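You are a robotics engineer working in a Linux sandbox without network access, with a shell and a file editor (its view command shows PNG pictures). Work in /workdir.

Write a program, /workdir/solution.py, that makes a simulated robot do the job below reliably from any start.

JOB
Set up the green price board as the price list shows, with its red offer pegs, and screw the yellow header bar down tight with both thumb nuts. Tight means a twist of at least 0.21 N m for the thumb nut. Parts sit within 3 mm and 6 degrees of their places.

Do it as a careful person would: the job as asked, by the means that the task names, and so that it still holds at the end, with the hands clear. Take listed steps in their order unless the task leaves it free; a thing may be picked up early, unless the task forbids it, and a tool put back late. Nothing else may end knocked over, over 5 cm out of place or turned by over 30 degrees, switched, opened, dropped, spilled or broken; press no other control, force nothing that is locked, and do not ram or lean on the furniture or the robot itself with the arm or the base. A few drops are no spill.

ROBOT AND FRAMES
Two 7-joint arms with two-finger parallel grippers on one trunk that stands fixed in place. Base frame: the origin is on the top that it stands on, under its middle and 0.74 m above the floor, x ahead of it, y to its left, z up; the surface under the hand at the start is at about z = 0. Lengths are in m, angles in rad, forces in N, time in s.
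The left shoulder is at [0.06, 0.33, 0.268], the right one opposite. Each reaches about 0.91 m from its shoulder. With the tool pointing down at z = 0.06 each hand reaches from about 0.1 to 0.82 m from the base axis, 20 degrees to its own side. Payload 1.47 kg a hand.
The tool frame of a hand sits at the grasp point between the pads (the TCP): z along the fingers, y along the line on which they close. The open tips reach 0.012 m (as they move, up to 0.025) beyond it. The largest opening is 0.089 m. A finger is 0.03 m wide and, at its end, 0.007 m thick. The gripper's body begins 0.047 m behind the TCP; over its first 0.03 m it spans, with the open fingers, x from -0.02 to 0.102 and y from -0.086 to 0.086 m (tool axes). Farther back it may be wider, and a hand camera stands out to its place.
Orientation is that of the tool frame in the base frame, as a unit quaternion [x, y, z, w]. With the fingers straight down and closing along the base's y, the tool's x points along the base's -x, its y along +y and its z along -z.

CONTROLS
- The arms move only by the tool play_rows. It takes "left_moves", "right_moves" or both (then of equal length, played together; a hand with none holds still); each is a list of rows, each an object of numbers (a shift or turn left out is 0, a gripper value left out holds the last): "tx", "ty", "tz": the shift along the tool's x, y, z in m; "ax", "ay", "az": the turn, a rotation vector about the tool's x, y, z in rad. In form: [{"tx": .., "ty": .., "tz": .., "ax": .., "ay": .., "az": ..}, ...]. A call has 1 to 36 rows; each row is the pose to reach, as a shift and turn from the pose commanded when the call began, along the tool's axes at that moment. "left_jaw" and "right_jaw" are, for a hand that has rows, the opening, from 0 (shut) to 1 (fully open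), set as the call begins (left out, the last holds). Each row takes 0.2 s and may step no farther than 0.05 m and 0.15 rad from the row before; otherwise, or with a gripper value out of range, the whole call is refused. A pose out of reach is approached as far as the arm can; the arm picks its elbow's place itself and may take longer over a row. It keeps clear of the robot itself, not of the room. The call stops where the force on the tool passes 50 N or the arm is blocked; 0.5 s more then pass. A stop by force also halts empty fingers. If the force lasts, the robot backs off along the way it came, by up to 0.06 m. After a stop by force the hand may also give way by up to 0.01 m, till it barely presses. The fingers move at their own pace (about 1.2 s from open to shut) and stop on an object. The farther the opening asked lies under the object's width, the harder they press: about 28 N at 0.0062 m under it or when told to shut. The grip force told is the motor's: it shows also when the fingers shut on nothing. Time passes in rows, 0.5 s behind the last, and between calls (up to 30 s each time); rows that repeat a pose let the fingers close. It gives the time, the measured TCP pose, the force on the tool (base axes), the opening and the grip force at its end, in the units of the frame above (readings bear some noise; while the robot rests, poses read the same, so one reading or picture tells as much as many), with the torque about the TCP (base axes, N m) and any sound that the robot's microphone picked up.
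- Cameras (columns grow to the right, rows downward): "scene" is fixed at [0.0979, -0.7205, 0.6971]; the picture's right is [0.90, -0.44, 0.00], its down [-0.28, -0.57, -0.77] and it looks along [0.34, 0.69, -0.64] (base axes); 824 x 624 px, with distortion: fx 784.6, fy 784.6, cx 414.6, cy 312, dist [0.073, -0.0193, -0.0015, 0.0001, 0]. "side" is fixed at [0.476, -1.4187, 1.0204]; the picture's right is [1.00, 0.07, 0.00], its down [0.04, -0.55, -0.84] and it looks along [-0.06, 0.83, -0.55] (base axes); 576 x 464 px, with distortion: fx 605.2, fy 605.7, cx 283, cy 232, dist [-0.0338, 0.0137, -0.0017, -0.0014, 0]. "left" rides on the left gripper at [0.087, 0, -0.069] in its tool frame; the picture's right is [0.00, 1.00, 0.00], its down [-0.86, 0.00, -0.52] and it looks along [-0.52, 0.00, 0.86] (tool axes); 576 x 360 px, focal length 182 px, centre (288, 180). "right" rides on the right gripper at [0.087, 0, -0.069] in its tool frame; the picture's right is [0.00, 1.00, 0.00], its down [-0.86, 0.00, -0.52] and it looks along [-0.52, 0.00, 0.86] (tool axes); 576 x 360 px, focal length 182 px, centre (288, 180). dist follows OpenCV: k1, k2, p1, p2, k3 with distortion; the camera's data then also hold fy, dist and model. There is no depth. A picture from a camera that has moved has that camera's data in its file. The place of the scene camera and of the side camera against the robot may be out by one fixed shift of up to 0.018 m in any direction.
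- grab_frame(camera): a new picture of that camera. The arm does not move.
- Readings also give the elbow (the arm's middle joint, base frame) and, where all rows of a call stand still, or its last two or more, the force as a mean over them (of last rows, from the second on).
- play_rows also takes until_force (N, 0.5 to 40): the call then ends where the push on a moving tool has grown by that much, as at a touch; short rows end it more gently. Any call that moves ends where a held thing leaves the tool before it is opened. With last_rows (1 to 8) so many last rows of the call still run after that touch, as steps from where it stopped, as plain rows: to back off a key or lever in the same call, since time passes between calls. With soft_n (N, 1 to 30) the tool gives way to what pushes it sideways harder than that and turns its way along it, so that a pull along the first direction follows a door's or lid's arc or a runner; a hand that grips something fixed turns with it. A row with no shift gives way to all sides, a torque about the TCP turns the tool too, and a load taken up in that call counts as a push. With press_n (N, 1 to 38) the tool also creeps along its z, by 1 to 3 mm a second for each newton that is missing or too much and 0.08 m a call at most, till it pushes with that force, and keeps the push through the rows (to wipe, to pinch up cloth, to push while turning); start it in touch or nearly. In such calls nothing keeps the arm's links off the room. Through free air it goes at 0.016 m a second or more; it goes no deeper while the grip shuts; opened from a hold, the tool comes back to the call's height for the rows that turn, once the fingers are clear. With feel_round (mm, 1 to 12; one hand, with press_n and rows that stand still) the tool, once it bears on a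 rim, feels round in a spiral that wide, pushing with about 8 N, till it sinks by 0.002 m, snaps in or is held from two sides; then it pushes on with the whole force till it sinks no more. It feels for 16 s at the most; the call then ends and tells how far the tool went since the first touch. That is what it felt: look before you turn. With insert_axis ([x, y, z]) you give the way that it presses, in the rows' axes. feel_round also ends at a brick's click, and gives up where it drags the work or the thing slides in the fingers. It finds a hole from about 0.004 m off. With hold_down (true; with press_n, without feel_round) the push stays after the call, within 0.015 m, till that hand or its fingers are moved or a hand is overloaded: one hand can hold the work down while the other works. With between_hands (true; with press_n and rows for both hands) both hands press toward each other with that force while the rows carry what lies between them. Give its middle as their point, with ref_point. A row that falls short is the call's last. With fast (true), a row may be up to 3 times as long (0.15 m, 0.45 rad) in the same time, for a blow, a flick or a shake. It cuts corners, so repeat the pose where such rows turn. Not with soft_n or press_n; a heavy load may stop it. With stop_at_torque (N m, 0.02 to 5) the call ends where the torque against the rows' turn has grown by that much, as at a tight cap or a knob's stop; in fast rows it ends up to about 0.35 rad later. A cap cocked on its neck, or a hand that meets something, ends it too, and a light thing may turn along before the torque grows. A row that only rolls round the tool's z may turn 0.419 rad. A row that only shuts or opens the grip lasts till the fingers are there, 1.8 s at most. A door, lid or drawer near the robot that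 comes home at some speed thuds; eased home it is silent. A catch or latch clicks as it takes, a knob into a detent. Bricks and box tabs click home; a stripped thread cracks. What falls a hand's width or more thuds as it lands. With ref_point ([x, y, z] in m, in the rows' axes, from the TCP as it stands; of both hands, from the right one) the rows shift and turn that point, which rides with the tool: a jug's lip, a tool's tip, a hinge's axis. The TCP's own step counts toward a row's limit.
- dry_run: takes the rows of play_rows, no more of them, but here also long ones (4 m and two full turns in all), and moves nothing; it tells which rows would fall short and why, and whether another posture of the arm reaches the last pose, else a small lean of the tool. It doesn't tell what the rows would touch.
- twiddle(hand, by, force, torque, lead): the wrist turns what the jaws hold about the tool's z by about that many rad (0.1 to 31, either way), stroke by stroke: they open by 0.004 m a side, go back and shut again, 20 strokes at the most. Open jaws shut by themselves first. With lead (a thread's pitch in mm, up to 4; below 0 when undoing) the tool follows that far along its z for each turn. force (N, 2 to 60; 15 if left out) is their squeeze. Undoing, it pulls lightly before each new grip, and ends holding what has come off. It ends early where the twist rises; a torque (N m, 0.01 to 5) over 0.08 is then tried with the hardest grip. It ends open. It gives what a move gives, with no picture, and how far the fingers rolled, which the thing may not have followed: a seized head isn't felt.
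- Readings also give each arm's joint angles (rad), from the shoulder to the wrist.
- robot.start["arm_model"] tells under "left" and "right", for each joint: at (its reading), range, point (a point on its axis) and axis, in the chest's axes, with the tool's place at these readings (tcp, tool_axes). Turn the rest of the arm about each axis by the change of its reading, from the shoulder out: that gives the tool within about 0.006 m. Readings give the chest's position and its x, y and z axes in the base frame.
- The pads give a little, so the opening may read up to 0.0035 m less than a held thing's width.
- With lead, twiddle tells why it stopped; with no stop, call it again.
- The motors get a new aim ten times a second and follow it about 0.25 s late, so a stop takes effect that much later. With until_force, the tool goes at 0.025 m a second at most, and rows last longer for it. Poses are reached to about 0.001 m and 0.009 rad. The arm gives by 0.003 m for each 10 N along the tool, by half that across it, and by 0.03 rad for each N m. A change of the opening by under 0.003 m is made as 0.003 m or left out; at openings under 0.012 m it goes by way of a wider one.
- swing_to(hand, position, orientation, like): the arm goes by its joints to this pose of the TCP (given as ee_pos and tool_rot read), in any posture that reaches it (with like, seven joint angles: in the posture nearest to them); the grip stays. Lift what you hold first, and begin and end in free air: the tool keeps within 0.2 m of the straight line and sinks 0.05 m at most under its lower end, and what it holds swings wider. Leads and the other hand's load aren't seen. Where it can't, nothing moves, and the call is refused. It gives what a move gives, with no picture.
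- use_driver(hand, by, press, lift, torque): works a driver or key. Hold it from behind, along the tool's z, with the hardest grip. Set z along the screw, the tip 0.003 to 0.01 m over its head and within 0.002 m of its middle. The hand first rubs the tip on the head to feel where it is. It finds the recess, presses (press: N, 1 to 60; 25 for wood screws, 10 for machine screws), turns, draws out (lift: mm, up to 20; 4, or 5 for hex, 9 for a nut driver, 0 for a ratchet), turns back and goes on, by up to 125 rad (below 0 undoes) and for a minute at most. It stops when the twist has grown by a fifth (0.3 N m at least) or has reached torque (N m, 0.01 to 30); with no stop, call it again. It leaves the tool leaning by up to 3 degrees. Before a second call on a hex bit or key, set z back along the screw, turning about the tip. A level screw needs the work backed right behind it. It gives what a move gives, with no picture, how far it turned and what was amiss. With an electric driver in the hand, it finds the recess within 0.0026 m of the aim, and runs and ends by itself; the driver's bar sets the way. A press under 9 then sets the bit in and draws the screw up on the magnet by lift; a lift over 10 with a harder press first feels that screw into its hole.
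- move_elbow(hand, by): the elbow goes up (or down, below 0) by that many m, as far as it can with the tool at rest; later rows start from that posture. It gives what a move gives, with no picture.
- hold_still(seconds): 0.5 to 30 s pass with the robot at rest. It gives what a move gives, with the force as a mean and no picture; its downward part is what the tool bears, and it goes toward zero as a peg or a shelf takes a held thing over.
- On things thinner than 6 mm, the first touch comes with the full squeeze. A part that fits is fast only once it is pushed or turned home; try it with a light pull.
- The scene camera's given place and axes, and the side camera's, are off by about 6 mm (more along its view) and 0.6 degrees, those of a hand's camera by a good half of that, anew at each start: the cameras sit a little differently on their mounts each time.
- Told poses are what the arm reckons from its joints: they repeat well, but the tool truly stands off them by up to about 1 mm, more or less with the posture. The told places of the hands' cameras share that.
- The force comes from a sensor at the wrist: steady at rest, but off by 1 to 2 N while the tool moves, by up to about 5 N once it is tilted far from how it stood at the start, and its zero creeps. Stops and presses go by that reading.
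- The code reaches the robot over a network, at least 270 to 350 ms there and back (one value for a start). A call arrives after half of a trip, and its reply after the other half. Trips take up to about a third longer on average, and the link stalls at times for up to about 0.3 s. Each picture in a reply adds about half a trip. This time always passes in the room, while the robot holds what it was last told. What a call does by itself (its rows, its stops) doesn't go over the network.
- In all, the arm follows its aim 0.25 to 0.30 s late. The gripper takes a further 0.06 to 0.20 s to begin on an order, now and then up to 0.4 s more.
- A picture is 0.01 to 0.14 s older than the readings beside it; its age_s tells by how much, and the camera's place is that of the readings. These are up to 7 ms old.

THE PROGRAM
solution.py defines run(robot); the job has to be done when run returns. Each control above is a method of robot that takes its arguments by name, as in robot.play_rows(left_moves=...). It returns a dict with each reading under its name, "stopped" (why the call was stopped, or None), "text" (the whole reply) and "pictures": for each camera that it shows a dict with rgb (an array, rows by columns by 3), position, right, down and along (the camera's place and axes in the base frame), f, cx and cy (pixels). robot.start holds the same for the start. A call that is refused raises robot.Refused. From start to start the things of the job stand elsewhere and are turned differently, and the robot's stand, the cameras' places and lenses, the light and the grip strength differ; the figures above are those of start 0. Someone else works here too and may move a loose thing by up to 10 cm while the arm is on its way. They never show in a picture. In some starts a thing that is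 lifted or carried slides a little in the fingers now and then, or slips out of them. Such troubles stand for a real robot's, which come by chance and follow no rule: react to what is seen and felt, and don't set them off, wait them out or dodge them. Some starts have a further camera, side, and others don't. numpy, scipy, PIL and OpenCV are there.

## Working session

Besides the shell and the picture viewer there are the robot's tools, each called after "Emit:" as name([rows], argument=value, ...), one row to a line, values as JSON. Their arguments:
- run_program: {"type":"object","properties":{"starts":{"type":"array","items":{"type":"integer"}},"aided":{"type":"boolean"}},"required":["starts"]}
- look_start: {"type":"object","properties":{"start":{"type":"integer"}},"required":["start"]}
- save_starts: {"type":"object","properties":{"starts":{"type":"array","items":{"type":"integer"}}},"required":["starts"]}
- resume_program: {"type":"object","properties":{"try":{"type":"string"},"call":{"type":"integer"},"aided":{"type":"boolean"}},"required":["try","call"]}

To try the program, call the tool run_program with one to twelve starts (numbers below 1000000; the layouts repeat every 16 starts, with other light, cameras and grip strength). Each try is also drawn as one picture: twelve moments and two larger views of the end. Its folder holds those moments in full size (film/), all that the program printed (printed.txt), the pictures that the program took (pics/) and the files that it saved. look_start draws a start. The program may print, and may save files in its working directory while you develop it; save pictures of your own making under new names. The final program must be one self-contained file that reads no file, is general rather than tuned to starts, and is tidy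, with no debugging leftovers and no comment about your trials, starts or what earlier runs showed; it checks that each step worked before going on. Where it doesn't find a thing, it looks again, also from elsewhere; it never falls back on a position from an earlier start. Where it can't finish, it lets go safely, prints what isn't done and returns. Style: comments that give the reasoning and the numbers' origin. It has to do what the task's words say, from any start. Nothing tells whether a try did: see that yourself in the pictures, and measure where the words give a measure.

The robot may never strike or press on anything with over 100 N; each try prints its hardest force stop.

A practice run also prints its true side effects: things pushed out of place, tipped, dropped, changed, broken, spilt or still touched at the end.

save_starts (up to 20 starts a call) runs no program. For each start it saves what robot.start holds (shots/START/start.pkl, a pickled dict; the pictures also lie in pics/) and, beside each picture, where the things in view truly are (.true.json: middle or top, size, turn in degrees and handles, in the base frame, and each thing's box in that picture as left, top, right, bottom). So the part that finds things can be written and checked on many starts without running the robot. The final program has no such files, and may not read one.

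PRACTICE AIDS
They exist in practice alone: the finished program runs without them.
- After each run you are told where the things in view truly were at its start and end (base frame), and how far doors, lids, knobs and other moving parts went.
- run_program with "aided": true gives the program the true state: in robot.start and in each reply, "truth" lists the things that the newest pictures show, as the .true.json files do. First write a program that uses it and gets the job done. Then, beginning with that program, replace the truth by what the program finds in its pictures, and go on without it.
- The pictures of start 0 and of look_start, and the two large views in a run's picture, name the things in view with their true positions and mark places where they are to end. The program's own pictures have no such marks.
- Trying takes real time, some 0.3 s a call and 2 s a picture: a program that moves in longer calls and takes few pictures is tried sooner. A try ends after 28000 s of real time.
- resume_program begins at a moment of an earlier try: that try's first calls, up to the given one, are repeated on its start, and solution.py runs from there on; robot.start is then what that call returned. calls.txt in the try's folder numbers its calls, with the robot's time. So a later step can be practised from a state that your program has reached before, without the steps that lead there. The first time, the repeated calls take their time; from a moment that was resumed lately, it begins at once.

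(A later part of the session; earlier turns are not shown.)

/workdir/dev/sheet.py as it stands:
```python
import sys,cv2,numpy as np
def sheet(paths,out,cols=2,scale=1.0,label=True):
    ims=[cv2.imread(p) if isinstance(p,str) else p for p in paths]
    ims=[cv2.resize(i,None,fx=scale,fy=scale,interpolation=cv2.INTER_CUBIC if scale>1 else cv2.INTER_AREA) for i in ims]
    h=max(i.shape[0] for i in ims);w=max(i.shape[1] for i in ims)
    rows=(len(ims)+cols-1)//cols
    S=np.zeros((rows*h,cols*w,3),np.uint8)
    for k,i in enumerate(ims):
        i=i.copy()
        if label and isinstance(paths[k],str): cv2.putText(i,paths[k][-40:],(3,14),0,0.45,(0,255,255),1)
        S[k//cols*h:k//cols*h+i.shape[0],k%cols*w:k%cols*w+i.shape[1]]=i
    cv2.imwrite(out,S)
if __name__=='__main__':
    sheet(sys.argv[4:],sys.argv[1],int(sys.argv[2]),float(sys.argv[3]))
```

Emit:
run_program(starts=[56,57,58,59,60,61,62,63])

```text
start 56: the program ran to its end; ended at 3132 s after 1249 calls; force stops 1, the hardest at 50 N; side effects: sg leaflet was pushed out of place; fa rose1 is still touched; picture: runs/029_start56/film.png
truly, at the start (base frame, m): price board middle [0.286, 0.022, 0.023], turned 5.0 degrees; pine name block middle [0.304, -0.154, 0.016], turned -95.0 degrees; number one block middle [0.349, 0.234, 0.016], turned -80.0 degrees; number two block middle [0.314, 0.354, 0.016], turned -58.0 degrees; number zero block middle [0.404, 0.174, 0.016], turned -98.0 degrees; offer peg middle [0.068, -0.082, 0.012], turned -153.0 degrees; softener name block middle [0.437, -0.063, 0.016], turned -84.0 degrees; number one block middle [0.296, 0.199, 0.016], turned -88.0 degrees; number seven block middle [0.13, 0.045, 0.016], turned -101.0 degrees;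 number five block middle [0.408, 0.262, 0.016], turned -100.0 degrees; drink mix name block middle [0.218, -0.165, 0.016], turned -56.0 degrees; number three block middle [0.22, 0.185, 0.016], turned -73.0 degrees; number four block middle [0.354, 0.18, 0.016], turned -94.0 degrees; number nine block middle [0.136, 0.131, 0.016], turned -73.0 degrees; offer peg middle [0.353, -0.217, 0.012], turned -98.0 degrees; header bar middle [0.432, -0.242, 0.006], turned -84.0 degrees
truly, at the end (base frame, m): price board middle [0.287, 0.021, 0.023], turned 5.0 degrees; pine name block middle [0.223, 0.037, 0.027], turned 6.0 degrees; number one block middle [0.272, 0.042, 0.027], turned 5.0 degrees; number two block middle [0.304, 0.045, 0.027], turned 5.0 degrees; number zero block middle [0.335, 0.048, 0.027], turned 6.0 degrees; offer peg middle [0.377, -0.053, 0.023], turned -103.0 degrees; softener name block middle [0.228, -0.014, 0.027], turned 6.0 degrees; number one block middle [0.278, -0.01, 0.027], turned 5.0 degrees; number seven block middle [0.309, -0.007, 0.027], turned 6.0 degrees; number five block middle [0.339, -0.004, 0.027], turned 6.0 degrees; drink mix name block middle [0.232, -0.066, 0.027], turned 5.0 degrees; number three block middle [0.283, -0.062, 0.027], turned 6.0 degrees; number four block middle [0.314, -0.059, 0.027], turned 6.0 degrees; number nine block middle [0.344, -0.056, 0.027], turned 5.0 degrees; offer peg middle [0.367, 0.05, 0.023], turned -3.0 degrees; header bar middle [0.279, 0.107, 0.024], turned 5.0 degrees
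Trouble: the drink mix stands nowhere on the table.
Trouble: the 1 cannot be taken as it seems to lie.
Trouble: the left arm did not get through.
Trouble: the fingers did not close on the 1.
Trouble: the 1 cannot be taken as it seems to lie.
Trouble: the fingers did not close on the 1.
Trouble: the 1 cannot be taken as it seems to lie.
solution.py:779: RuntimeWarning: invalid value encountered in subtract
  signs = np.clip((others - misses[kind(label)]) / 0.06, -1, 1).astype(np.float32)
Trouble: the 1 cannot be taken as it seems to lie.
Trouble: the left arm did not get through.
OVER BUDGET

start 57: the program ran to its end; ended at 2247 s after 838 calls; force stops 0; side effects: none; picture: runs/029_start57/film.png
truly, at the start (base frame, m): price board middle [0.286, 0.13, 0.023], turned -79.0 degrees; pine name block middle [0.323, -0.064, 0.016], turned -80.0 degrees; number one block middle [0.482, 0.221, 0.016], turned -95.0 degrees; number two block middle [0.194, 0.417, 0.016], turned -104.0 degrees; number zero block middle [0.48, 0.293, 0.016], turned -84.0 degrees; offer peg middle [0.377, -0.167, 0.012], turned -85.0 degrees; softener name block middle [0.379, -0.062, 0.016], turned -84.0 degrees; number one block middle [0.321, 0.278, 0.016], turned -84.0 degrees; number seven block middle [0.255, 0.289, 0.016], turned -124.0 degrees; number five block middle [0.489, 0.387, 0.016], turned -54.0 degrees; drink mix name block middle [0.218, -0.047, 0.016], turned -89.0 degrees; number three block middle [0.349, 0.426, 0.016], turned -88.0 degrees; number four block middle [0.411, 0.304, 0.016], turned -83.0 degrees; number nine block middle [0.17, 0.284, 0.016], turned -111.0 degrees; offer peg middle [0.453, 0.125, 0.012], turned -65.0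 degrees; header bar middle [0.501, 0.068, 0.006], turned 91.0 degrees
truly, at the end (base frame, m): price board middle [0.286, 0.13, 0.023], turned -79.0 degrees; pine name block middle [0.296, 0.195, 0.027], turned -79.0 degrees; number one block middle [0.305, 0.146, 0.027], turned -80.0 degrees; number two block middle [0.311, 0.115, 0.027], turned -80.0 degrees; number zero block middle [0.317, 0.085, 0.027], turned -79.0 degrees; offer peg middle [0.323, 0.052, 0.023], turned -104.0 degrees; softener name block middle [0.245, 0.186, 0.027], turned -79.0 degrees; number one block middle [0.254, 0.136, 0.027], turned -79.0 degrees; number seven block middle [0.26, 0.106, 0.027], turned -81.0 degrees; number five block middle [0.266, 0.075, 0.027], turned -79.0 degrees; drink mix name block middle [0.194, 0.176, 0.027], turned -79.0 degrees; number three block middle [0.203, 0.126, 0.027], turned -79.0 degrees; number four block middle [0.209, 0.096, 0.027], turned -79.0 degrees; number nine block middle [0.214, 0.065, 0.027], turned -79.0 degrees; offer peg middle [0.221, 0.033, 0.023], turned -144.0 degrees; header bar middle [0.501, 0.068, 0.006], turned 91.0 degrees
Trouble: the fingers did not close on the 7.
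Trouble: the bar cannot be taken as it seems to lie.
Trouble: the bar cannot be taken as it seems to lie.
Trouble: the bar cannot be taken as it seems to lie.
Trouble: the bar cannot be taken as it seems to lie.
Trouble: the bar cannot be taken as it seems to lie.
Trouble: the bar cannot be taken as it seems to lie.
Trouble: the bar cannot be taken as it seems to lie.
Trouble: the bar cannot be taken as it seems to lie.
Trouble: the bar cannot be taken as it seems to lie.
Trouble: the bar cannot be taken as it seems to lie.
Trouble: the bar cannot be taken as it seems to lie.
Trouble: the bar cannot be taken as it seems to lie.
Trouble: the bar cannot be taken as it seems to lie.
Trouble: the bar cannot be taken as it seems to lie.
Trouble: the bar cannot be taken as it seems to lie.
Not done: bar, nut, nut

start 58: the program ran to its end; ended at 1507 s after 715 calls; force stops 0; side effects: none; picture: runs/029_start58/film.png
truly, at the start (base frame, m): price board middle [0.346, -0.056, 0.023], turned -93.0 degrees; pine name block middle [0.339, -0.222, 0.016], turned -77.0 degrees; number one block middle [0.399, 0.161, 0.016], turned -92.0 degrees; number two block middle [0.19, 0.118, 0.016], turned -116.0 degrees; number zero block middle [0.465, 0.08, 0.016], turned -77.0 degrees; offer peg middle [0.612, -0.304, 0.012], turned 4.0 degrees; softener name block middle [0.403, -0.255, 0.016], turned -112.0 degrees; number one block middle [0.334, 0.087, 0.016], turned -100.0 degrees; number seven block middle [0.149, -0.034, 0.016], turned -109.0 degrees; number five block middle [0.472, 0.138, 0.016], turned -80.0 degrees; drink mix name block middle [0.252, -0.265, 0.016], turned -83.0 degrees; number three block middle [0.343, 0.232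, 0.016], turned -94.0 degrees; number four block middle [0.397, 0.099, 0.016], turned -106.0 degrees; number nine block middle [0.251, 0.182, 0.016], turned -79.0 degrees; offer peg middle [0.337, -0.288, 0.012], turned 169.0 degrees; header bar middle [0.241, -0.401, 0.006], turned -163.0 degrees
truly, at the end (base frame, m): price board middle [0.346, -0.056, 0.023], turned -93.0 degrees; pine name block middle [0.371, 0.005, 0.027], turned -93.0 degrees; number one block middle [0.369, -0.045, 0.027], turned -94.0 degrees; number two block middle [0.368, -0.075, 0.027], turned -93.0 degrees; number zero block middle [0.366, -0.107, 0.027], turned -92.0 degrees; offer peg middle [0.261, -0.135, 0.023], turned -13.0 degrees; softener name block middle [0.319, 0.007, 0.027], turned -92.0 degrees; number one block middle [0.317, -0.043, 0.027], turned -93.0 degrees; number seven block middle [0.315, -0.073, 0.027], turned -94.0 degrees; number five block middle [0.314, -0.105, 0.027], turned -92.0 degrees; drink mix name block middle [0.267, 0.01, 0.027], turned -93.0 degrees; number three block middle [0.265, -0.04, 0.027], turned -93.0 degrees; number four block middle [0.263, -0.071, 0.027], turned -93.0 degrees; number nine block middle [0.262, -0.102, 0.027], turned -92.0 degrees; offer peg middle [0.364, -0.14, 0.023], turned 136.0 degrees; header bar middle [0.432, -0.06, 0.024], turned -93.0 degrees
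Trouble: the fingers do not fit at the place of the 5.
The board is set up and both nuts are tight.

start 59: the program ran to its end; ended at 1396 s after 572 calls; force stops 0; side effects: none; picture: runs/029_start59/film.png
truly, at the start (base frame, m): price board middle [0.314, 0.12, 0.023], turned 79.0 degrees; pine name block middle [0.271, -0.075, 0.016], turned -102.0 degrees; number one block middle [0.336, 0.349, 0.016], turned -97.0 degrees; number two block middle [0.153, 0.368, 0.016], turned -109.0 degrees; number zero block middle [0.406, 0.288, 0.016], turned -96.0 degrees; offer peg middle [0.11, -0.189, 0.012], turned -165.0 degrees; softener name block middle [0.352, -0.098, 0.016], turned -95.0 degrees; number one block middle [0.303, 0.277, 0.016], turned -101.0 degrees; number seven block middle [0.181, 0.285, 0.016], turned -82.0 degrees; number five block middle [0.395, 0.34, 0.016], turned -105.0 degrees; drink mix name block middle [0.187, -0.064, 0.016], turned -112.0 degrees; number three block middle [0.232, 0.413, 0.016], turned -128.0 degrees; number four block middle [0.354, 0.287, 0.016], turned -86.0 degrees; number nine block middle [0.247, 0.269, 0.016], turned -99.0 degrees; offer peg middle [0.497, -0.109, 0.012], turned 136.0 degrees; header bar middle [0.549, -0.181, 0.006], turned -176.0 degrees
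truly, at the end (base frame, m): price board middle [0.315, 0.12, 0.023], turned 79.0 degrees; pine name block middle [0.282, 0.063, 0.027], turned 80.0 degrees; number one block middle [0.291, 0.112, 0.027], turned 79.0 degrees; number two block middle [0.153, 0.368, 0.016], turned -109.0 degrees; number zero block middle [0.302, 0.173, 0.027], turned 80.0 degrees; offer peg middle [0.11, -0.189, 0.012], turned -165.0 degrees; softener name block middle [0.333, 0.053, 0.027], turned 80.0 degrees; number one block middle [0.342, 0.103, 0.027], turned 80.0 degrees; number seven block middle [0.348, 0.133, 0.027], turned 80.0 degrees; number five block middle [0.354, 0.164, 0.027], turned 80.0 degrees; drink mix name block middle [0.384, 0.044, 0.027], turned 79.0 degrees; number three block middle [0.393, 0.093, 0.027], turned 80.0 degrees; number four block middle [0.399, 0.124, 0.027], turned 79.0 degrees; number nine block middle [0.404, 0.154, 0.027], turned 80.0 degrees; offer peg middle [0.497, -0.109, 0.012], turned 136.0 degrees; header bar middle [0.549, -0.181, 0.006], turned -176.0 degrees
Trouble: the fingers do not fit round the 2.
Trouble: the fingers do not fit round the 2.
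Trouble: the fingers do not fit round the 2.
Trouble: the fingers do not fit round the 2.
Trouble: the fingers do not fit round the 2.
Trouble: the fingers do not fit round the 2.
Trouble: the fingers do not fit round the 2.
Trouble: the fingers do not fit round the 2.
Trouble: the fingers do not fit round the 2.
Trouble: the fingers do not fit round the 2.
Trouble: the fingers do not fit round the 2.
Trouble: the fingers do not fit round the 2.
Trouble: the fingers do not fit round the 2.
Trouble: the fingers do not fit round the 2.
Trouble: the fingers do not fit round the 2.
Trouble: the fingers do not fit round the 2.
Not done: 2, peg, peg, bar, nut, nut

start 60: the program ran to its end; ended at 1781 s after 807 calls; force stops 0; side effects: none; picture: runs/029_start60/film.png
truly, at the start (base frame, m): price board middle [0.35, 0.02, 0.023], turned 93.0 degrees; pine name block middle [0.313, -0.151, 0.016], turned -79.0 degrees; number one block middle [0.422, 0.233, 0.016], turned -79.0 degrees; number two block middle [0.185, 0.219, 0.016], turned -94.0 degrees; number zero block middle [0.461, 0.186, 0.016], turned -101.0 degrees; offer peg middle [0.116, -0.163, 0.012], turned -165.0 degrees; softener name block middle [0.452, -0.153, 0.016], turned -71.0 degrees; number one block middle [0.344, 0.192, 0.016], turned -80.0 degrees; number seven block middle [0.211, 0.158, 0.016], turned -100.0 degrees; number five block middle [0.477, 0.268, 0.016], turned -78.0 degrees; drink mix name block middle [0.241, -0.143, 0.016], turned -99.0 degrees; number three block middle [0.275, 0.293, 0.016], turned -98.0 degrees; number four block middle [0.407, 0.155, 0.016], turned -96.0 degrees; number nine block middle [0.24, 0.226, 0.016], turned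 -91.0 degrees; offer peg middle [0.177, -0.267, 0.012], turned -34.0 degrees; header bar middle [0.6, -0.295, 0.006], turned -177.0 degrees
truly, at the end (base frame, m): price board middle [0.35, 0.02, 0.023], turned 93.0 degrees; pine name block middle [0.332, -0.044, 0.027], turned 93.0 degrees; number one block middle [0.381, 0.009, 0.027], turned 93.0 degrees; number two block middle [0.327, 0.037, 0.027], turned 92.0 degrees; number zero block middle [0.325, 0.068, 0.027], turned 94.0 degrees; offer peg middle [0.427, 0.107, 0.023], turned -76.0 degrees; softener name block middle [0.383, -0.041, 0.027], turned 94.0 degrees; number one block middle [0.329, 0.006, 0.027], turned 92.0 degrees; number seven block middle [0.379, 0.04, 0.027], turned 94.0 degrees; number five block middle [0.377, 0.071, 0.027], turned 93.0 degrees; drink mix name block middle [0.436, -0.037, 0.027], turned 93.0 degrees; number three block middle [0.433, 0.012, 0.027], turned 93.0 degrees; number four block middle [0.431, 0.043, 0.027], turned 94.0 degrees; number nine block middle [0.429, 0.074, 0.027], turned 94.0 degrees; offer peg middle [0.323, 0.102, 0.023], turned -1.0 degrees; header bar middle [0.263, 0.015, 0.024], turned 93.0 degrees
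Trouble: the peg slipped out of the fingers.
Trouble: the bar slipped out of the fingers.
The board is set up and both nuts are tight.

start 61: the program ran to its end; ended at 1929 s after 973 calls; force stops 0; side effects: none; picture: runs/029_start61/film.png
truly, at the start (base frame, m): price board middle [0.351, 0.173, 0.023], turned -6.0 degrees; pine name block middle [0.335, 0.008, 0.016], turned -69.0 degrees; number one block middle [0.393, 0.401, 0.016], turned -80.0 degrees; number two block middle [0.167, 0.332, 0.016], turned -103.0 degrees; number zero block middle [0.474, 0.341, 0.016], turned -92.0 degrees; offer peg middle [0.287, -0.101, 0.012], turned -9.0 degrees; softener name block middle [0.421, -0.02, 0.016], turned -102.0 degrees; number one block middle [0.348, 0.325, 0.016], turned -73.0 degrees; number seven block middle [0.282, 0.332, 0.016], turned -83.0 degrees; number five block middle [0.456, 0.426, 0.016], turned -94.0 degrees; drink mix name block middle [0.181, 0.067, 0.016], turned -63.0 degrees; number three block middle [0.274, 0.446, 0.016], turned -122.0 degrees; number four block middle [0.409, 0.324, 0.016], turned -80.0 degrees; number nine block middle [0.24, 0.378, 0.016], turned -87.0 degrees; offer peg middle [0.086, -0.042, 0.012], turned -27.0 degrees; header bar middle [0.486, -0.065, 0.006], turned -90.0 degrees
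truly, at the end (base frame, m): price board middle [0.351, 0.173, 0.023], turned -6.0 degrees; pine name block middle [0.292, 0.202, 0.027], turned -6.0 degrees; number one block middle [0.342, 0.196, 0.027], turned -5.0 degrees; number two block middle [0.372, 0.193, 0.027], turned -4.0 degrees; number zero block middle [0.404, 0.19, 0.027], turned -5.0 degrees; offer peg middle [0.437, 0.187, 0.023], turned 45.0 degrees; softener name block middle [0.287, 0.15, 0.027], turned -6.0 degrees; number one block middle [0.337, 0.145, 0.027], turned -6.0 degrees; number seven block middle [0.367, 0.142, 0.027], turned -6.0 degrees; number five block middle [0.398, 0.138, 0.027], turned -6.0 degrees; drink mix name block middle [0.281, 0.098, 0.027], turned -6.0 degrees; number three block middle [0.331, 0.093, 0.027], turned -6.0 degrees; number four block middle [0.362, 0.089, 0.027], turned -6.0 degrees; number nine block middle [0.393, 0.087, 0.027], turned -6.0 degrees; offer peg middle [0.425, 0.083, 0.023], turned 11.0 degrees; header bar middle [0.361, 0.26, 0.024], turned -6.0 degrees
Trouble: the fingers do not fit round the 2.
Trouble: there is no way to the place of the 9.
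The board is set up and both nuts are tight.

start 62: the program ran to its end; ended at 1418 s after 637 calls; force stops 0; side effects: none; picture: runs/029_start62/film.png
truly, at the start (base frame, m): price board middle [0.391, -0.005, 0.023], turned -93.0 degrees; pine name block middle [0.338, -0.161, 0.016], turned -101.0 degrees; number one block middle [0.424, 0.24, 0.016], turned -96.0 degrees; number two block middle [0.255, 0.347, 0.016], turned -53.0 degrees; number zero block middle [0.461, 0.187, 0.016], turned -61.0 degrees; offer peg middle [0.227, -0.151, 0.012], turned 163.0 degrees; softener name block middle [0.404, -0.204, 0.016], turned -98.0 degrees; number one block middle [0.409, 0.131, 0.016], turned -100.0 degrees; number seven block middle [0.311, 0.182, 0.016], turned -112.0 degrees; number five block middle [0.484, 0.286, 0.016], turned -72.0 degrees; drink mix name block middle [0.159, -0.057, 0.016], turned -84.0 degrees; number three block middle [0.331, 0.338, 0.016], turned -96.0 degrees; number four block middle [0.366, 0.179, 0.016], turned -103.0 degrees; number nine block middle [0.197, 0.11, 0.016], turned -92.0 degrees; offer peg middle [0.105, -0.076, 0.012], turned -146.0 degrees; header bar middle [0.475, -0.247, 0.006], turned -99.0 degrees
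truly, at the end (base frame, m): price board middle [0.389, -0.005, 0.023], turned -93.0 degrees; pine name block middle [0.415, 0.056, 0.027], turned -93.0 degrees; number one block middle [0.412, 0.006, 0.027], turned -93.0 degrees; number two block middle [0.41, -0.025, 0.027], turned -93.0 degrees; number zero block middle [0.409, -0.056, 0.027], turned -94.0 degrees; offer peg middle [0.407, -0.089, 0.023], turned 130.0 degrees; softener name block middle [0.363, 0.059, 0.027], turned -93.0 degrees; number one block middle [0.36, 0.008, 0.027], turned -93.0 degrees; number seven block middle [0.359, -0.023, 0.027], turned -93.0 degrees; number five block middle [0.357, -0.054, 0.027], turned -93.0 degrees; drink mix name block middle [0.312, 0.062, 0.027], turned -93.0 degrees; number three block middle [0.309, 0.011, 0.027], turned -93.0 degrees; number four block middle [0.307, -0.019, 0.027], turned -94.0 degrees; number nine block middle [0.305, -0.05, 0.027], turned -94.0 degrees; offer peg middle [0.303, -0.084, 0.023], turned -149.0 degrees; header bar middle [0.477, -0.009, 0.024], turned -93.0 degrees
Trouble: the board is not where it was.
The board is set up and both nuts are tight.

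start 63: the program ran to its end; ended at 1653 s after 748 calls; force stops 0; side effects: none; picture: runs/029_start63/film.png
truly, at the start (base frame, m): price board middle [0.379, 0.025, 0.023], turned -170.0 degrees; pine name block middle [0.347, -0.147, 0.016], turned -80.0 degrees; number one block middle [0.423, 0.245, 0.016], turned -80.0 degrees; number two block middle [0.18, 0.216, 0.016], turned -93.0 degrees; number zero block middle [0.493, 0.19, 0.016], turned -103.0 degrees; offer peg middle [0.352, -0.233, 0.012], turned 84.0 degrees; softener name block middle [0.424, -0.15, 0.016], turned -114.0 degrees; number one block middle [0.324, 0.183, 0.016], turned -87.0 degrees; number seven block middle [0.157, 0.118, 0.016], turned -102.0 degrees; number five block middle [0.502, 0.242, 0.016], turned -89.0 degrees; drink mix name block middle [0.177, -0.061, 0.016], turned -83.0 degrees; number three block middle [0.343, 0.336, 0.016], turned -109.0 degrees; number four block middle [0.442, 0.186, 0.016], turned -113.0 degrees; number nine block middle [0.274, 0.27, 0.016], turned -115.0 degrees; offer peg middle [0.559, -0.307, 0.012], turned 171.0 degrees; header bar middle [0.485, -0.241, 0.006], turned -91.0 degrees
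truly, at the end (base frame, m): price board middle [0.379, 0.025, 0.023], turned -170.0 degrees; pine name block middle [0.443, 0.014, 0.027], turned -170.0 degrees; number one block middle [0.394, 0.005, 0.027], turned -171.0 degrees; number two block middle [0.364, 0.0, 0.027], turned -171.0 degrees; number zero block middle [0.333, -0.005, 0.027], turned -171.0 degrees; offer peg middle [0.284, 0.092, 0.023], turned -71.0 degrees; softener name block middle [0.434, 0.065, 0.027], turned -170.0 degrees; number one block middle [0.386, 0.056, 0.027], turned -171.0 degrees; number seven block middle [0.355, 0.051, 0.027], turned -170.0 degrees; number five block middle [0.325, 0.046, 0.027], turned -170.0 degrees; drink mix name block middle [0.426, 0.117, 0.027], turned -171.0 degrees; number three block middle [0.377, 0.108, 0.027], turned -171.0 degrees; number four block middle [0.346, 0.103, 0.027], turned -171.0 degrees; number nine block middle [0.315, 0.097, 0.027], turned -170.0 degrees; offer peg middle [0.301, -0.01, 0.023], turned 0.0 degrees; header bar middle [0.394, -0.061, 0.024], turned -170.0 degrees
Trouble: the fingers do not fit round the 5.
Trouble: the 0 slipped out of the fingers.
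Trouble: the peg is not in the hand as it should be.
The board is set up and both nuts are tight.
```

```bash
cd /workdir && grep -v "^  check\|^  press\|^  stroke\|^  in hand\|^  board" runs/029_start56/log.txt | cut -c1-230 | head -150
```

```text
#0#1#2#3#4#5#6#7#8#9#10calibrate right 5 [287.0, 21.7, -0.0, 5.0] 0.92 [ 1.9  3.1 -4.9] [ 1.4 -2.8 -4.6]
#11#12#13#14#15calibrate left 5 [286.2, 21.6, 0.0, 5.3] 0.99 [0.8 2.  3.6] [ 3.6  2.8 -0.5]
list p120ps175d349p [476.0, 0.6, 1.2, -89.6] ['0', '1', '1', '1', '2', '3', '4', '5', '6', '7', '8', '9', 'bar', 'nut', 'nut', 'peg', 'peg', 'pine', 'softener'] []
plan 2 left [315.8, 356.6, 0.0, -56.4] grip [0.0, 0.0, 35.0, 180.0] -1.00 to [19.0, 22.0, 11.0, -0.0] 2.0 t 152.9 
#16  close look True [0.1, -3.0, 0.0, -1.7]
  grip 0.03 [0.4, 0.2, 0.4, 0.0]
#17  board [-0.4, -0.3, -0.0, -0.1] 0.97 513
plan 3 left [219.7, 185.4, 0.0, -73.1] grip [0.0, 0.0, 35.0, 180.0] -1.00 to [-12.0, -82.0, 11.0, -0.0] 2.3 t 217.7 
#18  close look True [-0.6, 0.6, 0.0, -0.1]
  grip 0.03 [0.6, -0.5, 0.1, -0.1]
#19  board [0.3, -0.1, 0.0, -0.0] 0.84 446
plan 5 left [408.6, 262.2, 0.0, -100.4] grip [0.0, 0.0, 35.0, 180.0] -1.00 to [50.0, -30.0, 11.0, -0.0] 2.4 t 247.1 
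#20  confirm 1 0.51 128 [410.0, 226.6, 0.0, 89.2]
  close look True [-0.2, -0.6, -0.0, 1.1]
  grip 0.03 [-0.2, -0.1, -0.2, -0.0]
#21  board [-0.2, 0.1, 0.0, 0.1] 0.99 331
plan 7 left [129.5, 45.4, -0.0, -100.6] grip [0.0, 0.0, 35.0, 180.0] -1.00 to [19.0, -30.0, 11.0, -0.0] 2.7 t 280.8 
#22  close look True [-0.4, 0.1, 0.0, -0.0]
  grip 0.03 [-0.1, 0.1, -0.5, -0.1]
#23  board [0.2, 0.2, 0.0, -0.2] 0.94 332
plan 1 left [410.0, 226.6, 0.0, 89.2] grip [0.0, 0.0, 35.0, -0.0] -1.00 to [-12.0, 22.0, 11.0, -0.0] 3.0 t 313.9 
#24  confirm 1 0.28 99 [410.0, 226.6, 0.0, 89.2]
  close look False [0.0, 0.0, 0.0, 0.0]
plan 1 left [295.4, 199.5, -0.0, -87.4] grip [0.0, 0.0, 35.0, 180.0] -1.00 to [-12.0, -30.0, 11.0, -0.0] 3.3 t 320.3 
#25  close look True [-0.5, 0.7, 0.0, 0.1]
  grip 0.03 [0.2, -0.3, 0.6, -0.1]
#26  board [0.1, -0.3, 0.0, 0.2] 0.82 310
  SLID
plan 4 left [354.3, 180.7, 0.0, -93.6] grip [0.0, 0.0, 35.0, 180.0] -1.00 to [19.0, -82.0, 11.0, -0.0] 3.4 t 349.9 
#27  close look True [0.2, -0.7, 0.0, 0.4]
  grip 0.03 [-0.3, 0.2, 0.4, -0.1]
#28  board [-0.7, 0.2, 0.0, 0.1] 0.88 361
plan 0 left [403.9, 173.9, 0.0, -97.8] grip [0.0, 0.0, 35.0, 180.0] -1.00 to [50.0, 22.0, 11.0, -0.0] 2.8 t 379.4 
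#29  close look True [0.0, -0.1, 0.0, 0.0]
  grip 0.03 [-0.0, -0.3, 0.1, -0.1]
#30  board [0.6, -0.3, 0.0, -0.2] 0.99 291
plan 9 right [135.5, 131.2, -0.0, -72.8] grip [0.0, 0.0, 35.0, -0.0] -1.00 to [50.0, -82.0, 11.0, -0.0] 3.9 t 118.6 
  dry run right hand would fall short: row 18, 19, 20 (row 18: the arm would meet the other arm; short by 0.041 m and 0.175 rad; another posture of the arm reaches the last pose)
#31  close look True [0.9, 0.9, 0.0, -0.6]
  grip 0.03 [-0.2, 0.2, -0.8, 0.1]
#32  board [0.8, 0.6, 0.0, -0.2] 0.97 238
plan pine right [304.0, -154.5, 0.0, -95.1] grip [0.0, 0.0, 35.0, -0.0] -1.00 to [-62.0, 22.0, 11.0, -0.0] 6.2 t 459.3 
#33  confirm softener 0.61 76 [438.1, -63.6, -0.0, -84.0]
  close look True [-0.4, 0.7, 0.0, 0.2]
  grip 0.03 [-0.0, -0.0, -0.5, -0.3]
  crowded 4 13
#34  board [-0.0, -0.4, 0.0, 0.2] 0.84 265
plan 1 right [348.6, 235.0, -0.0, -80.5] grip [0.0, 0.0, 35.0, -0.0] -1.00 to [-12.0, 22.0, 11.0, -0.0] 8.3 t 494.6 
#35  close look True [1.4, 1.5, 0.0, -0.6]
  grip 0.03 [0.1, 0.3, 0.1, -0.2]
#36  board [-0.5, -0.1, 0.0, -0.3] 0.86 223
plan softener right [438.1, -63.6, -0.0, -84.0] grip [0.0, 0.0, 35.0, -0.0] -1.00 to [-62.0, -30.0, 11.0, -0.0] 29.9 t 522.4 
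  crowded 5 12
#37  close look True [-0.0, -0.3, 0.0, -0.7]
  grip 0.03 [-0.3, 0.4, -0.3, -0.1]
  crowded 3 12
#38  board [0.2, 0.3, 0.0, 0.2] 0.93 231
#39search right [ 240. -240.  200.] ['6', '8', 'bar', 'nut', 'nut', 'peg', 'peg']
#40search right [ 560. -320.  200.] ['6', '8', 'bar', 'nut', 'nut', 'peg', 'peg']
#41search right [ 160. -480.  200.] ['6', '8', 'bar', 'nut', 'nut', 'peg', 'peg']
#42search left [480. 320. 200.] ['6', '8', 'bar', 'nut', 'nut', 'peg', 'peg']
#43search left [560. 560. 200.] ['6', '8', 'bar', 'nut', 'nut', 'peg', 'peg']
TROUBLE Trouble the drink mix stands nowhere on the table [560.5, 559.8, 199.9, -25.3]
#44#45#46#47#48hunt drink mix [286.6  21.5   0. ] 5 0.86 [217.7, -165.4, 0.0, -55.9] [-0.  0.  1.]
#49#50#51  dry run left hand would fall short: row 17, 18, 19, 20 (row 17: the arm would meet the other arm; short by 0.005 m and 0.087 rad; no clear posture reaches the last pose from here; it does with the tool turned by [-0.14,
  dry run left hand would fall short: row 18, 19, 20 (row 18: the arm would meet the other arm; short by 0.006 m and 0.105 rad; no clear posture reaches the last pose from here; it does with the tool turned by [-0.14, 0.227, 0.0] 
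  dry run left hand would fall short: row 19, 20 (row 19: the arm would meet the other arm; short by 0.039 m and 0.0 rad; no clear posture reaches the last pose from here; it does with the tool turned by [-0.14, 0.227, 0.0] rad ab
  dry run left hand would fall short: row 10, 11, 12, 13, 14, 15, 16, 17, 18, 19, 20 (row 10: the arm would meet the other arm; short by 0.008 m and 0.122 rad; no clear posture reaches the last pose from here; it does with the too
  dry run left hand would fall short: row 10, 11, 12, 13, 14, 15, 16, 17, 18, 19, 20 (row 10: the arm would meet the other arm; short by 0.015 m and 0.227 rad; no clear posture reaches the last pose from here; it does with the too
  no route left [172.8, -87.2, 130.3, -150.0] [262.7, -243.3, 170.0, 30.0]
#52hunt drink mix [ 217.7 -165.4    0. ] 8 0.87 [217.8, -164.7, 0.0, -55.8] [-0.  0.  1.]
plan drink mix left [217.9, -164.8, -0.0, -55.9] grip [0.0, 0.0, 35.0, 180.0] -1.00 to [-62.0, -82.0, 11.0, -0.0] 2.4 t 693.9 
#53  close look True [-0.6, 0.5, 0.0, -0.3]
  grip 0.03 [0.1, -0.1, -0.0, 0.1]
#54  board [-1.4, 0.0, 0.0, -0.1] 0.63 84
#55#56#57#58#59  board [1.4, 0.1, 0.0, 0.3] 0.92 1023
plan peg left [352.6, -217.5, -0.0, 0.0] grip [0.0, 0.0, 34.6, 90.0] -1.00 to [83.0, 22.0, 11.0, 90.0] 2.4 t 764.4 
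#60  close look True [-0.1, -0.3, -0.0, 0.0]
  grip 0.0188 [0.0, 0.0, -0.1, 0.0]
  crowded 7 17
#61  board [-0.5, -0.2, 0.0, 0.0] 0.99 196
plan peg left [67.1, -81.5, 0.0, -0.0] grip [4.3, -2.5, 38.4, 150.0] -0.97 to [332.0, -130.0, 0.0, -15.0] 1.2 t 804.0 SHIFT 1.0>1.0
  crowded 1 10
#62  close look True [0.4, -0.5, 0.0, -0.0]
  grip 0.0188 [0.2, 0.1, -0.5, -0.0]
  set down [0.2, 0.6, 0.3, 0.1]
plan peg left [332.0, -130.0, 0.0, -0.0] grip [0.0, 0.0, 34.6, 120.0] -1.00 to [83.0, -82.0, 11.0, 60.0] 2.6 t 837.1 
#63  close look True [-0.7, -0.7, -0.0, -0.0]
  grip 0.0188 [0.1, 0.2, -0.2, -0.1]
  crowded 3 9
#64  board [-0.4, 1.4, 0.0, -0.1] 0.84 198
  crowded 3 6
#65#66#67#68#69  board [0.4, -1.5, 0.0, 0.0] 0.88 894
plan bar left [431.1, -241.8, 0.0, -84.4] grip [0.0, 0.0, 28.0, 180.0] -1.00 to [0.0, 87.0, 18.0, -0.0] 2.7 t 893.0 
#70  close look True [-0.6, 0.3, 0.0, 0.2]
  grip 0.03 [0.1, 0.3, -0.0, -0.4]
  crowded 2 15
#71  board [0.7, -0.5, 0.0, -0.0] 0.96 52
#72#73#74#75#76  board [-0.2, 0.9, 0.0, -0.0] 0.88 722
plan nut right [284.1, -272.1, 0.0, -0.0] grip [0.0, 0.0, 29.9, 180.0] -1.00 to [80.0, 87.0, 37.5, 60.0] 2.1 t 601.5 
#77  close look True [0.4, -0.4, -0.0, -0.0]
  grip 0.0276 [-0.7, -0.6, -0.3, -0.0]
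#78  board [0.4, -0.1, 0.0, -0.1] 0.81 185
#79  board [0.0, -0.0, 0.0, -0.1] 0.79 180
  grip 0.0276 [-0.3, -0.4, -0.1, 0.2]
  stopped stopped in row 16 (right hand): the torque grew by the amount asked; the commanded pose is now the measured one
  tight 0.3 [0.14, 0.19, 0.17, 0.2, 0.23, 0.29, 0.31] [358.7, 115.6, 59.8, 24.4]
#80#81#82#83#84  board [0.4, -0.6, 0.0, -0.2] 0.86 727
UNMOUNT 1
UNMOUNT 1
#85#86#87#88hunt 1 [410.  226.6   0. ] 4 0.70 [275.6, 7.0, 23.5, 179.4] [ 0.1 -0.9  0.5]
#89  crowded 1 4
#90#91#92#93#94hunt 1 [277.6  -6.8   0. ] 8 0.84 [277.5, -10.4, 11.3, 5.1] [-0. -0.  1.]
#95hunt 1 [610.  226.6   0. ] 1 0.00 [610.0, 226.6, 0.0, 89.2] [ 0. -0.  1.]
#96#97#98#99hunt 1 [510.  399.8   0. ] 4 0.55 [715.0, 361.7, 23.6, 98.1] [-0.   0.9 -0.4]
hunt 1 [700.2 360.2   0. ] 4 0.49 [717.5, 297.5, 24.7, -37.2] [ 0.7  0.  -0.7]
#100#101  crowded 1 8
#102#103#104hunt 1 [310.  399.8   0. ] 5 0.61 [168.3, 616.3, 20.2, -81.9] [-0.6  0.3 -0.7]
#105hunt 1 [173.9 606.8   0. ] 6 0.58 [170.2, 615.0, 21.7, -90.4] [-0.6  0.4 -0.6]
plan 1 left [277.5, -10.4, 11.3, 5.1] grip [0.0, 0.0, 35.0, 180.0] -1.00 to [-12.0, -30.0, 11.0, -0.0] 3.1 t 1468.0 
#106  close look True [-0.9, -0.3, -0.0, 0.3]
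  grip 0.03 [0.6, -0.2, -0.1, -0.2]
#107  board [-0.8, -0.4, 0.0, 0.4] 0.85 84
  feel [0.3, 0.2, -0.3, 1.4] [-5.3 -1.5 -7.8]
plan 1 left [170.2, 615.0, 21.7, -90.4] grip [-21.2, 0.0, -3.8, -0.0] 0.50 to [343.3, -141.3, 13.0, 135.0] 42.3 t 1548.2 SHIFT -0.6>0.0
  crowded 4 26
#108  confirm 1 0.22 127 [170.2, 615.0, 21.7, -90.4]
  close look False [-0.0, -0.0, 0.0, 0.0]
  crowded 1 24
#109  crowded 1 4
#110#111#112#113#114hunt 1 [278.   -9.6   0. ] 6 0.70 [80.4, -289.1, 14.8, 12.2] [-0.8  0.5  0.4]
#115#116#117hunt 1 [  95.  -289.7    0. ] 8 0.57 [53.4, -296.1, 27.0, -96.0] [ 0.   0.9 -0.5]
TROUBLE Trouble the 1 cannot be taken as it seems to lie [49.6, -211.7, 219.8, -60.1]
#118  crowded 1 4
#119#120#121#122#123hunt 1 [273.5  42.2   0. ] 6 0.56 [266.8, 47.4, 23.5, 0.4] [-0.4  0.4  0.8]
#124#125#126#127#128#129hunt 1 [273.3  41.6   0. ] 8 0.60 [274.3, 27.4, 26.6, -1.4] [ 0.1 -0.6  0.8]
  confirm 1 0.55 101 [274.3, 27.4, 26.6, -1.4]
plan 1 right [274.3, 27.4, 26.6, -1.4] grip [-2.0, 0.0, 36.8, 180.0] -1.00 to [332.0, -130.0, 0.0, 45.0] 3.1 t 1810.6 SHIFT 0.8>1.0
#130  confirm 1 0.39 122 [274.3, 27.4, 26.6, -1.4]
  close look False [-0.0, 0.0, -0.0, -0.0]
#131#132#133hunt 1 [174.9 603.8   0. ] 3 0.80 [159.4, 629.8, 21.5, -89.0] [ 1.  -0.  -0.1]
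  confirm softener 0.57 136 [304.1, 508.6, -0.0, -90.0]
  confirm peg 0.53 51 [329.1, 599.4, 0.0, 0.0]
  confirm peg 0.52 54 [321.1, 616.1, -0.0, -0.0]
plan 1 left [159.4, 629.8, 21.5, -89.0] grip [16.8, 0.0, 29.8, -0.0] -0.71 to [332.0, -130.0, 0.0, 180.0] 14.4 t 1895.3 SHIFT -0.1>1.0
  crowded 9 21
TROUBLE Blocked the left arm did not get through [198.5, 620.5, 130.8, -37.8]
plan 1 left [159.4, 629.8, 21.5, -89.0] grip [16.0, 0.0, 26.8, -0.0] -0.50 to [332.0, 182.0, 0.0, 45.0] 16.4 t 1943.1 SHIFT -0.1>1.0
  crowded 5 10
#134  close look True [0.0, 0.7, 0.3, 0.0]
```

View /workdir/runs/029_start56/film.png

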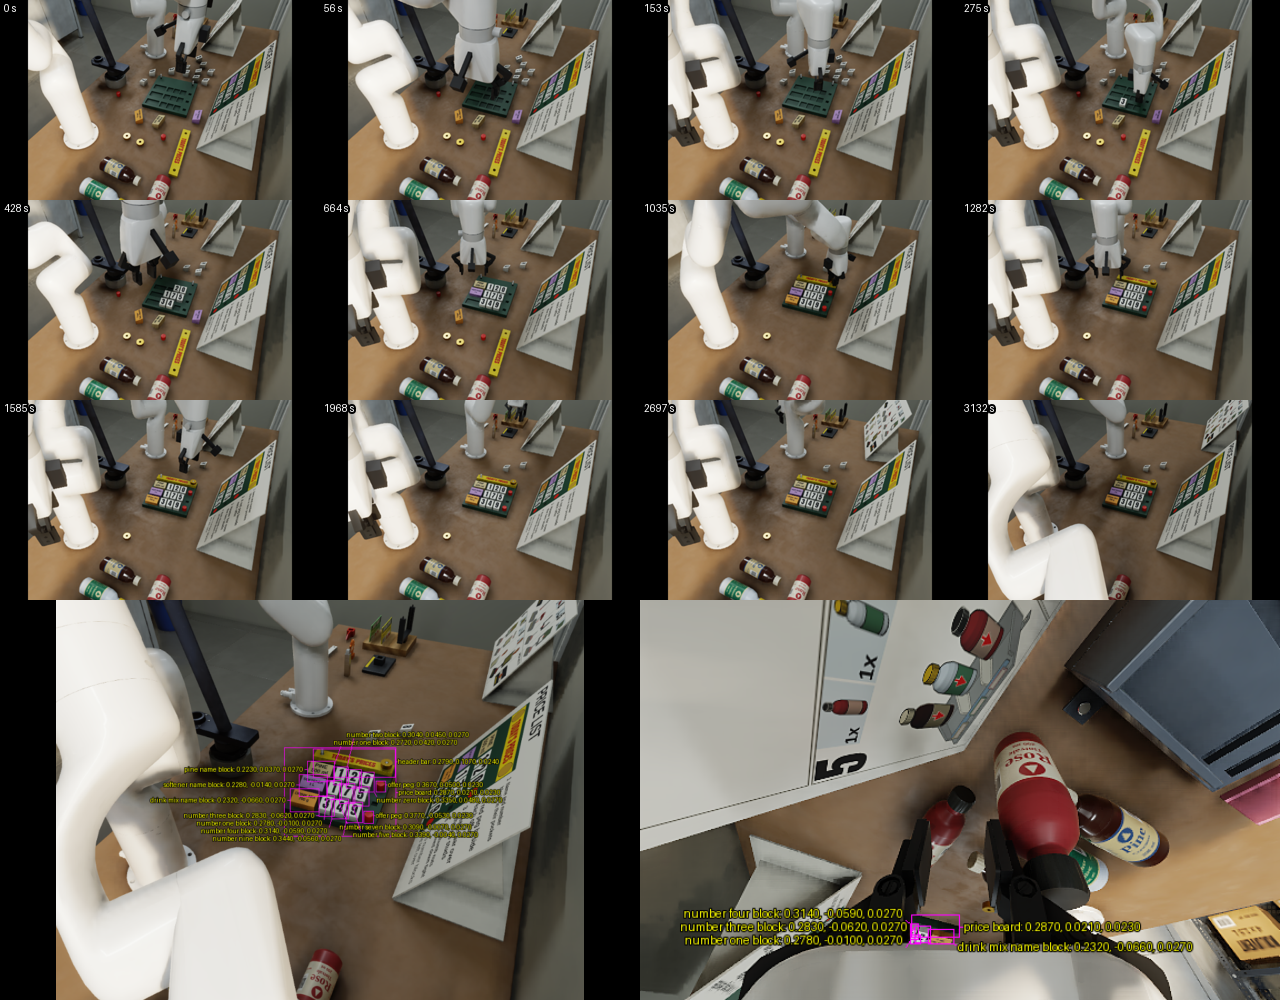

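```bash
cd /workdir && grep -n "check\|UNMOUNT" runs/029_start56/log.txt | cut -c1-200 | sed -n 1,75p; cat dev/lib.py dev/v.py
```

```text
101:  check 2 s1.00 n248 d0.7 2 0.98
102:  check 3 s0.99 n269 d0.6 3 0.96
103:  check 5 s1.00 n233 d0.6 5 0.97
104:  check 7 s1.00 n246 d0.8 7 0.99
105:  check 1 s1.00 n271 d0.8 1 0.97
106:  check 4 s0.97 n245 d0.6 4 0.97
107:  check 0 s1.00 n255 d0.7 0 0.99
108:  check 9 s0.99 n235 d0.5 9 0.97
109:  check pine s1.00 n417 d0.5 pine 0.88
110:  check 1 s1.00 n275 d0.8 1 0.99
111:  check softener s1.00 n398 d0.6 softener 0.89
112:  check drink mix s1.00 n375 d0.4 drink mix 0.91
134:  check 2 s1.00 n246 d0.8 2 0.98
135:  check 3 s0.94 n272 d0.6 3 0.97
136:  check 5 s1.00 n230 d0.5 5 0.97
137:  check 7 s1.00 n247 d0.8 7 0.99
138:  check 1 s0.99 n270 d0.8 1 0.98
139:  check 4 s0.95 n242 d0.6 4 0.97
140:  check 0 s1.00 n253 d0.7 0 0.99
141:  check 9 s0.98 n238 d0.4 9 0.97
142:  check pine s1.00 n415 d0.5 pine 0.88
143:  check 1 s1.00 n273 d0.8 1 0.99
144:  check softener s1.00 n393 d0.6 softener 0.90
145:  check drink mix s0.99 n378 d0.5 drink mix 0.92
146:  check peg s0.97 n111 d0.5 None 0.00
147:  check peg s0.85 n112 d0.9 None 0.00
156:  check 2 s1.00 n251 d1.0 2 0.98
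157:  check 3 s0.95 n272 d0.7 3 0.97
158:  check 5 s1.00 n236 d0.7 5 0.98
159:  check 7 s1.00 n245 d0.9 7 0.99
160:  check 1 s1.00 n270 d0.9 1 0.98
161:  check 4 s0.98 n241 d0.8 4 0.98
162:  check 0 s1.00 n257 d0.9 0 0.99
163:  check 9 s0.97 n251 d0.5 9 0.97
164:  check pine s0.94 n413 d1.0 pine 0.89
165:  check 1 s1.00 n271 d1.2 1 0.98
166:  check softener s0.99 n399 d0.7 softener 0.88
167:  check drink mix s1.00 n373 d0.3 drink mix 0.92
168:  check peg s0.95 n112 d0.5 None 0.00
169:  check peg s0.86 n110 d0.9 None 0.00
170:  check bar s0.85 n1139 d2.0 bar 0.91
190:  check 2 s0.83 n253 d2.5 2 0.97
191:  check 3 s0.79 n269 d1.7 3 0.97
192:  check 5 s0.79 n228 d2.1 5 0.95
193:  check 7 s0.83 n267 d2.3 7 0.96
194:  check 1 s0.75 n271 d2.7 1 0.96
195:  check 4 s0.84 n236 d1.9 4 0.96
196:  check 0 s0.79 n256 d2.5 0 0.96
197:  check 9 s0.77 n241 d1.9 9 0.96
198:  check pine s0.81 n410 d2.1 pine 0.91
199:  check 1 s0.75 n276 d3.0 1 0.98
200:  check softener s0.83 n387 d2.0 softener 0.91
201:  check drink mix s0.88 n381 d1.6 drink mix 0.94
202:  check peg s0.67 n112 d0.4 None 0.00
203:  check peg s0.87 n112 d1.0 None 0.00
204:  check bar s0.61 n1056 d2.4 bar 0.93
205:  check nut s0.72 n93 d0.5 None 0.00
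206:UNMOUNT 1
207:UNMOUNT 1
import sys,glob,pickle,time,json; sys.path.insert(0,'/workdir/dev')
from sheet import sheet as contact
DEBUG=False
def log(*a): print(*a)
def keep(*a): pass
exec(compile(''.join(open(f).read() for f in sorted(glob.glob('/workdir/src/[0-8]*.py'))),'sol','exec'))
np.set_printoptions(suppress=True,linewidth=200,precision=2)
def load(run):
    P=pickle.load(open(f'/workdir/runs/{run}/pics.pkl','rb')); vs=[]; T={}
    for p in P:
        if p['cam'] not in('left','right'): continue
        if 'tool' not in p:
            r=p['read'];h=p['cam']; p['tool']=frame(r[h+'_ee_pos'],Rotation.from_quat(r[h+'_tool_rot']).as_rotvec()); p['opening']=r[h+'_opening']
        v=View(p,p['tool'],p['opening'],inv(p['tool'])@from_axes(p['position'],[p['right'],p['down'],p['along']])); v.correct=lambda C,v=v,m=inv(v.tool)@v.camera:v.seat(m@C); v.side=p['cam']; v.tag=p['tag']; vs.append(v)
        for t in p.get('truth') or []: T[(t['name'],tuple(t['centre']))]=t
    return vs,list(T.values())
def xyz(T): return np.r_[T[:3,3]*1000,np.degrees(yaw_of(T))]
def draw(v,items=(),scale=2,crop=None,mask=False):
    im=cv2.cvtColor(np.clip(v.rgb,0,255).astype(np.uint8),cv2.COLOR_RGB2BGR)
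    if mask: im[cv2.morphologyEx(v.hand,cv2.MORPH_GRADIENT,np.ones((2,2),np.uint8))>0]=(0,255,0)
    im=cv2.resize(im,None,fx=scale,fy=scale,interpolation=cv2.INTER_CUBIC)
    for sh,T,*lab in items:
        P=place(T,sh.points[sh.showing(place(inv(T),v.eye))]); uv=((v.project(P)+.5)*scale-.5)
        for u in uv: cv2.circle(im,tuple((u*16).astype(int)),12,(255,0,255),-1,cv2.LINE_AA,4)
        if lab: cv2.putText(im,lab[0],tuple(uv.min(0).astype(int)),0,0.5,(0,255,255),1)
    if crop is not None:
        c=((v.project(crop[0])+.5)*scale).astype(int); r=crop[1]; im=cv2.copyMakeBorder(im,r,r,r,r,0)[max(c[1],0):c[1]+2*r,max(c[0],0):c[0]+2*r]
    return im
def setup(run,verbose=False):
    import os
    vs,T=load(run); hi=[v for v in vs if v.tag=='high']; t=time.time(); cf=f'/workdir/runs/{run}/setup.pkl'
    if os.path.exists(cf) and not verbose:
        C,sh,B=pickle.load(open(cf,'rb'))
        for v in vs: v.correct(C[v.side])
        return vs,T,sh,B
    B=find_board(hi); t1=time.time(); sh=find_sheet(hi,B); t2=time.time(); C={}
    if verbose: print(run,'sheet',xyz(sh),'board',xyz(B),[(t['centre'],t['yaw']) for t in T if 'board' in t['name']],'%.1f %.1f'%(t1-t,t2-t1))
    for h in('left','right'):
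        f=fit_board([v for v in vs if v.side==h and v.tag in('board','side')],B,[sheet_box(sh)],(0.002,)*3+(0.002,)*3); C[h]=f.correction
        for v in vs:
            if v.side==h: v.correct(f.correction)
        if verbose: print('  ',h,xyz(f.pose),'%.2f'%f.support,f.count,f.correction[:3,3]*1000,turn_of(f.correction)*1000)
    g=fit(hi,[v.open_pixels() for v in hi],SHEET,sh,(.01,.01,.01,.02,.05,.05),(4,4,3,2,1.2))
    if verbose: print('   sheet',xyz(g.pose),np.degrees(np.arccos(g.pose[2,2])),'%.2f'%g.support,g.count,'%.1f'%(time.time()-t2))
    pickle.dump((C,g.pose,f.pose),open(cf,'wb'))
    return vs,T,g.pose,f.pose
RUNS=['017_start0','017_start1','017_start3','017_start10']
def truth(start):
    T={}
    for f in glob.glob(f'/workdir/shots/{start%16}/**/*.true.json',recursive=True):
        J=json.load(open(f)); J=J if isinstance(J,list) else J.get('things',J)
        for t in J: T[(t['name'],tuple(t['centre']))]=t
    return list(T.values())
def scatter(x,y,c,xr,yr,title='',size=(340,300)):
    im=np.full((size[1],size[0],3),255,np.uint8); f=lambda a,b:(int(30+(a-xr[0])/(xr[1]-xr[0])*(size[0]-40)),int(size[1]-20-(b-yr[0])/(yr[1]-yr[0])*(size[1]-35)))
    for a in np.linspace(*xr,6): cv2.line(im,f(a,yr[0]),f(a,yr[1]),(220,)*3); cv2.putText(im,'%.2g'%a,(f(a,yr[0])[0]-8,size[1]-5),0,.35,0)
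    for b in np.linspace(*yr,6): cv2.line(im,f(xr[0],b),f(xr[1],b),(220,)*3); cv2.putText(im,'%.2g'%b,(2,f(xr[0],b)[1]+3),0,.35,0)
    for a,b,k in zip(x,y,c): cv2.circle(im,f(a,b),2,{'g':(0,160,0),'r':(0,0,255),'b':(255,80,0)}[k],-1)
    cv2.putText(im,title,(40,11),0,.45,0); return im
def shape_of(l): return {'peg':PEG,'nut':NUT,'bar':BAR}.get(l) or (NUMBER if l.isdigit() else NAME)
_C={}
def pic(run,k):
    if run not in _C: _C[run]=pickle.load(open(glob.glob(f'/workdir/runs/{run}*/pics.pkl')[0],'rb'))
    if k is None: return len(_C[run])
    p=_C[run][k]; v=View(p,p['tool'],p['opening'],p['mount'] if 'mount' in p else inv(p['tool'])@from_axes(p['position'],[p['right'],p['down'],p['along']])@p['correction']); v.p=p; return v
class FakeRobot:
    Refused=RuntimeError
    def __init__(s,start): s.start=pickle.load(open(f'/workdir/shots/{start%16}/start.pkl','rb'))
def set_joints(arm,q):
    T=arm.forward(np.array([q]))[0][0]; arm.reading=dict(arm.reading); arm.aim=T
    arm.reading.update({arm.side+'_joint angles':list(q),arm.side+'_ee_pos':T[:3,3],arm.side+'_tool_rot':Rotation.from_matrix(T[:3,:3]).as_quat()})
def offline(run,k):
    J=Job(FakeRobot(int(glob.glob(f'/workdir/runs/{run}*')[0].split('start')[1]))); R=J.room; p=pic(run,k).p
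    R.board,R.sheet=p['board'],p['sheet']; last={}
    for i in range(k+1): last[pic(run,i).p['cam']]=pic(run,i).p.get('mount')
    for i in range(k+1):
        v=pic(run,i)
        if last[v.p['cam']] is not None: v.seat(last[v.p['cam']])
        R.carve(v)
    R.loose=[Thing(l,shape_of(l),T,2,.2) for l,T in p['loose']]; R.mounted=[Thing(l,shape_of(l),T) for l,T in p['mounted']]
    for a in J.arms: set_joints(a,a.inverse(tool_pose(0.23,a.sign*0.5,0.35,-a.sign*np.pi/4)[None])[0][0]); a.resting=a.joints()
    return J
import sys; sys.path.insert(0,"/workdir/dev")
from lib import *
run=sys.argv[1]; ims=[]; o=[a for a in sys.argv[2:] if a[0].isalpha()]
for k in [int(a) for a in sys.argv[2:] if not a[0].isalpha()]:
    v=pic(run,k); p=v.p; it=[]
    if 'raw' not in o:
        if p['held']: it.append((shape_of(p['held'][0]),v.tool@p['held'][1]))
        if p['board'] is not None: it.append((BOARD,p['board']))
        it+=[(shape_of(l),T,l) for l,T in p['loose']]
    im=draw(v,it,3 if 'zoom' in o else 1 if 'small' in o else 1.5,mask='mask' in o)
    if 'zoom' in o: im=im[300:840,560:1170]
    im=np.ascontiguousarray(im); cv2.putText(im,str(k),(4,16),0,.6,(0,255,255),2); ims.append(im)
contact(ims,'/workdir/view/a.png',min(len(ims),3 if 'zoom' in o or 'small' in o else 2))
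```

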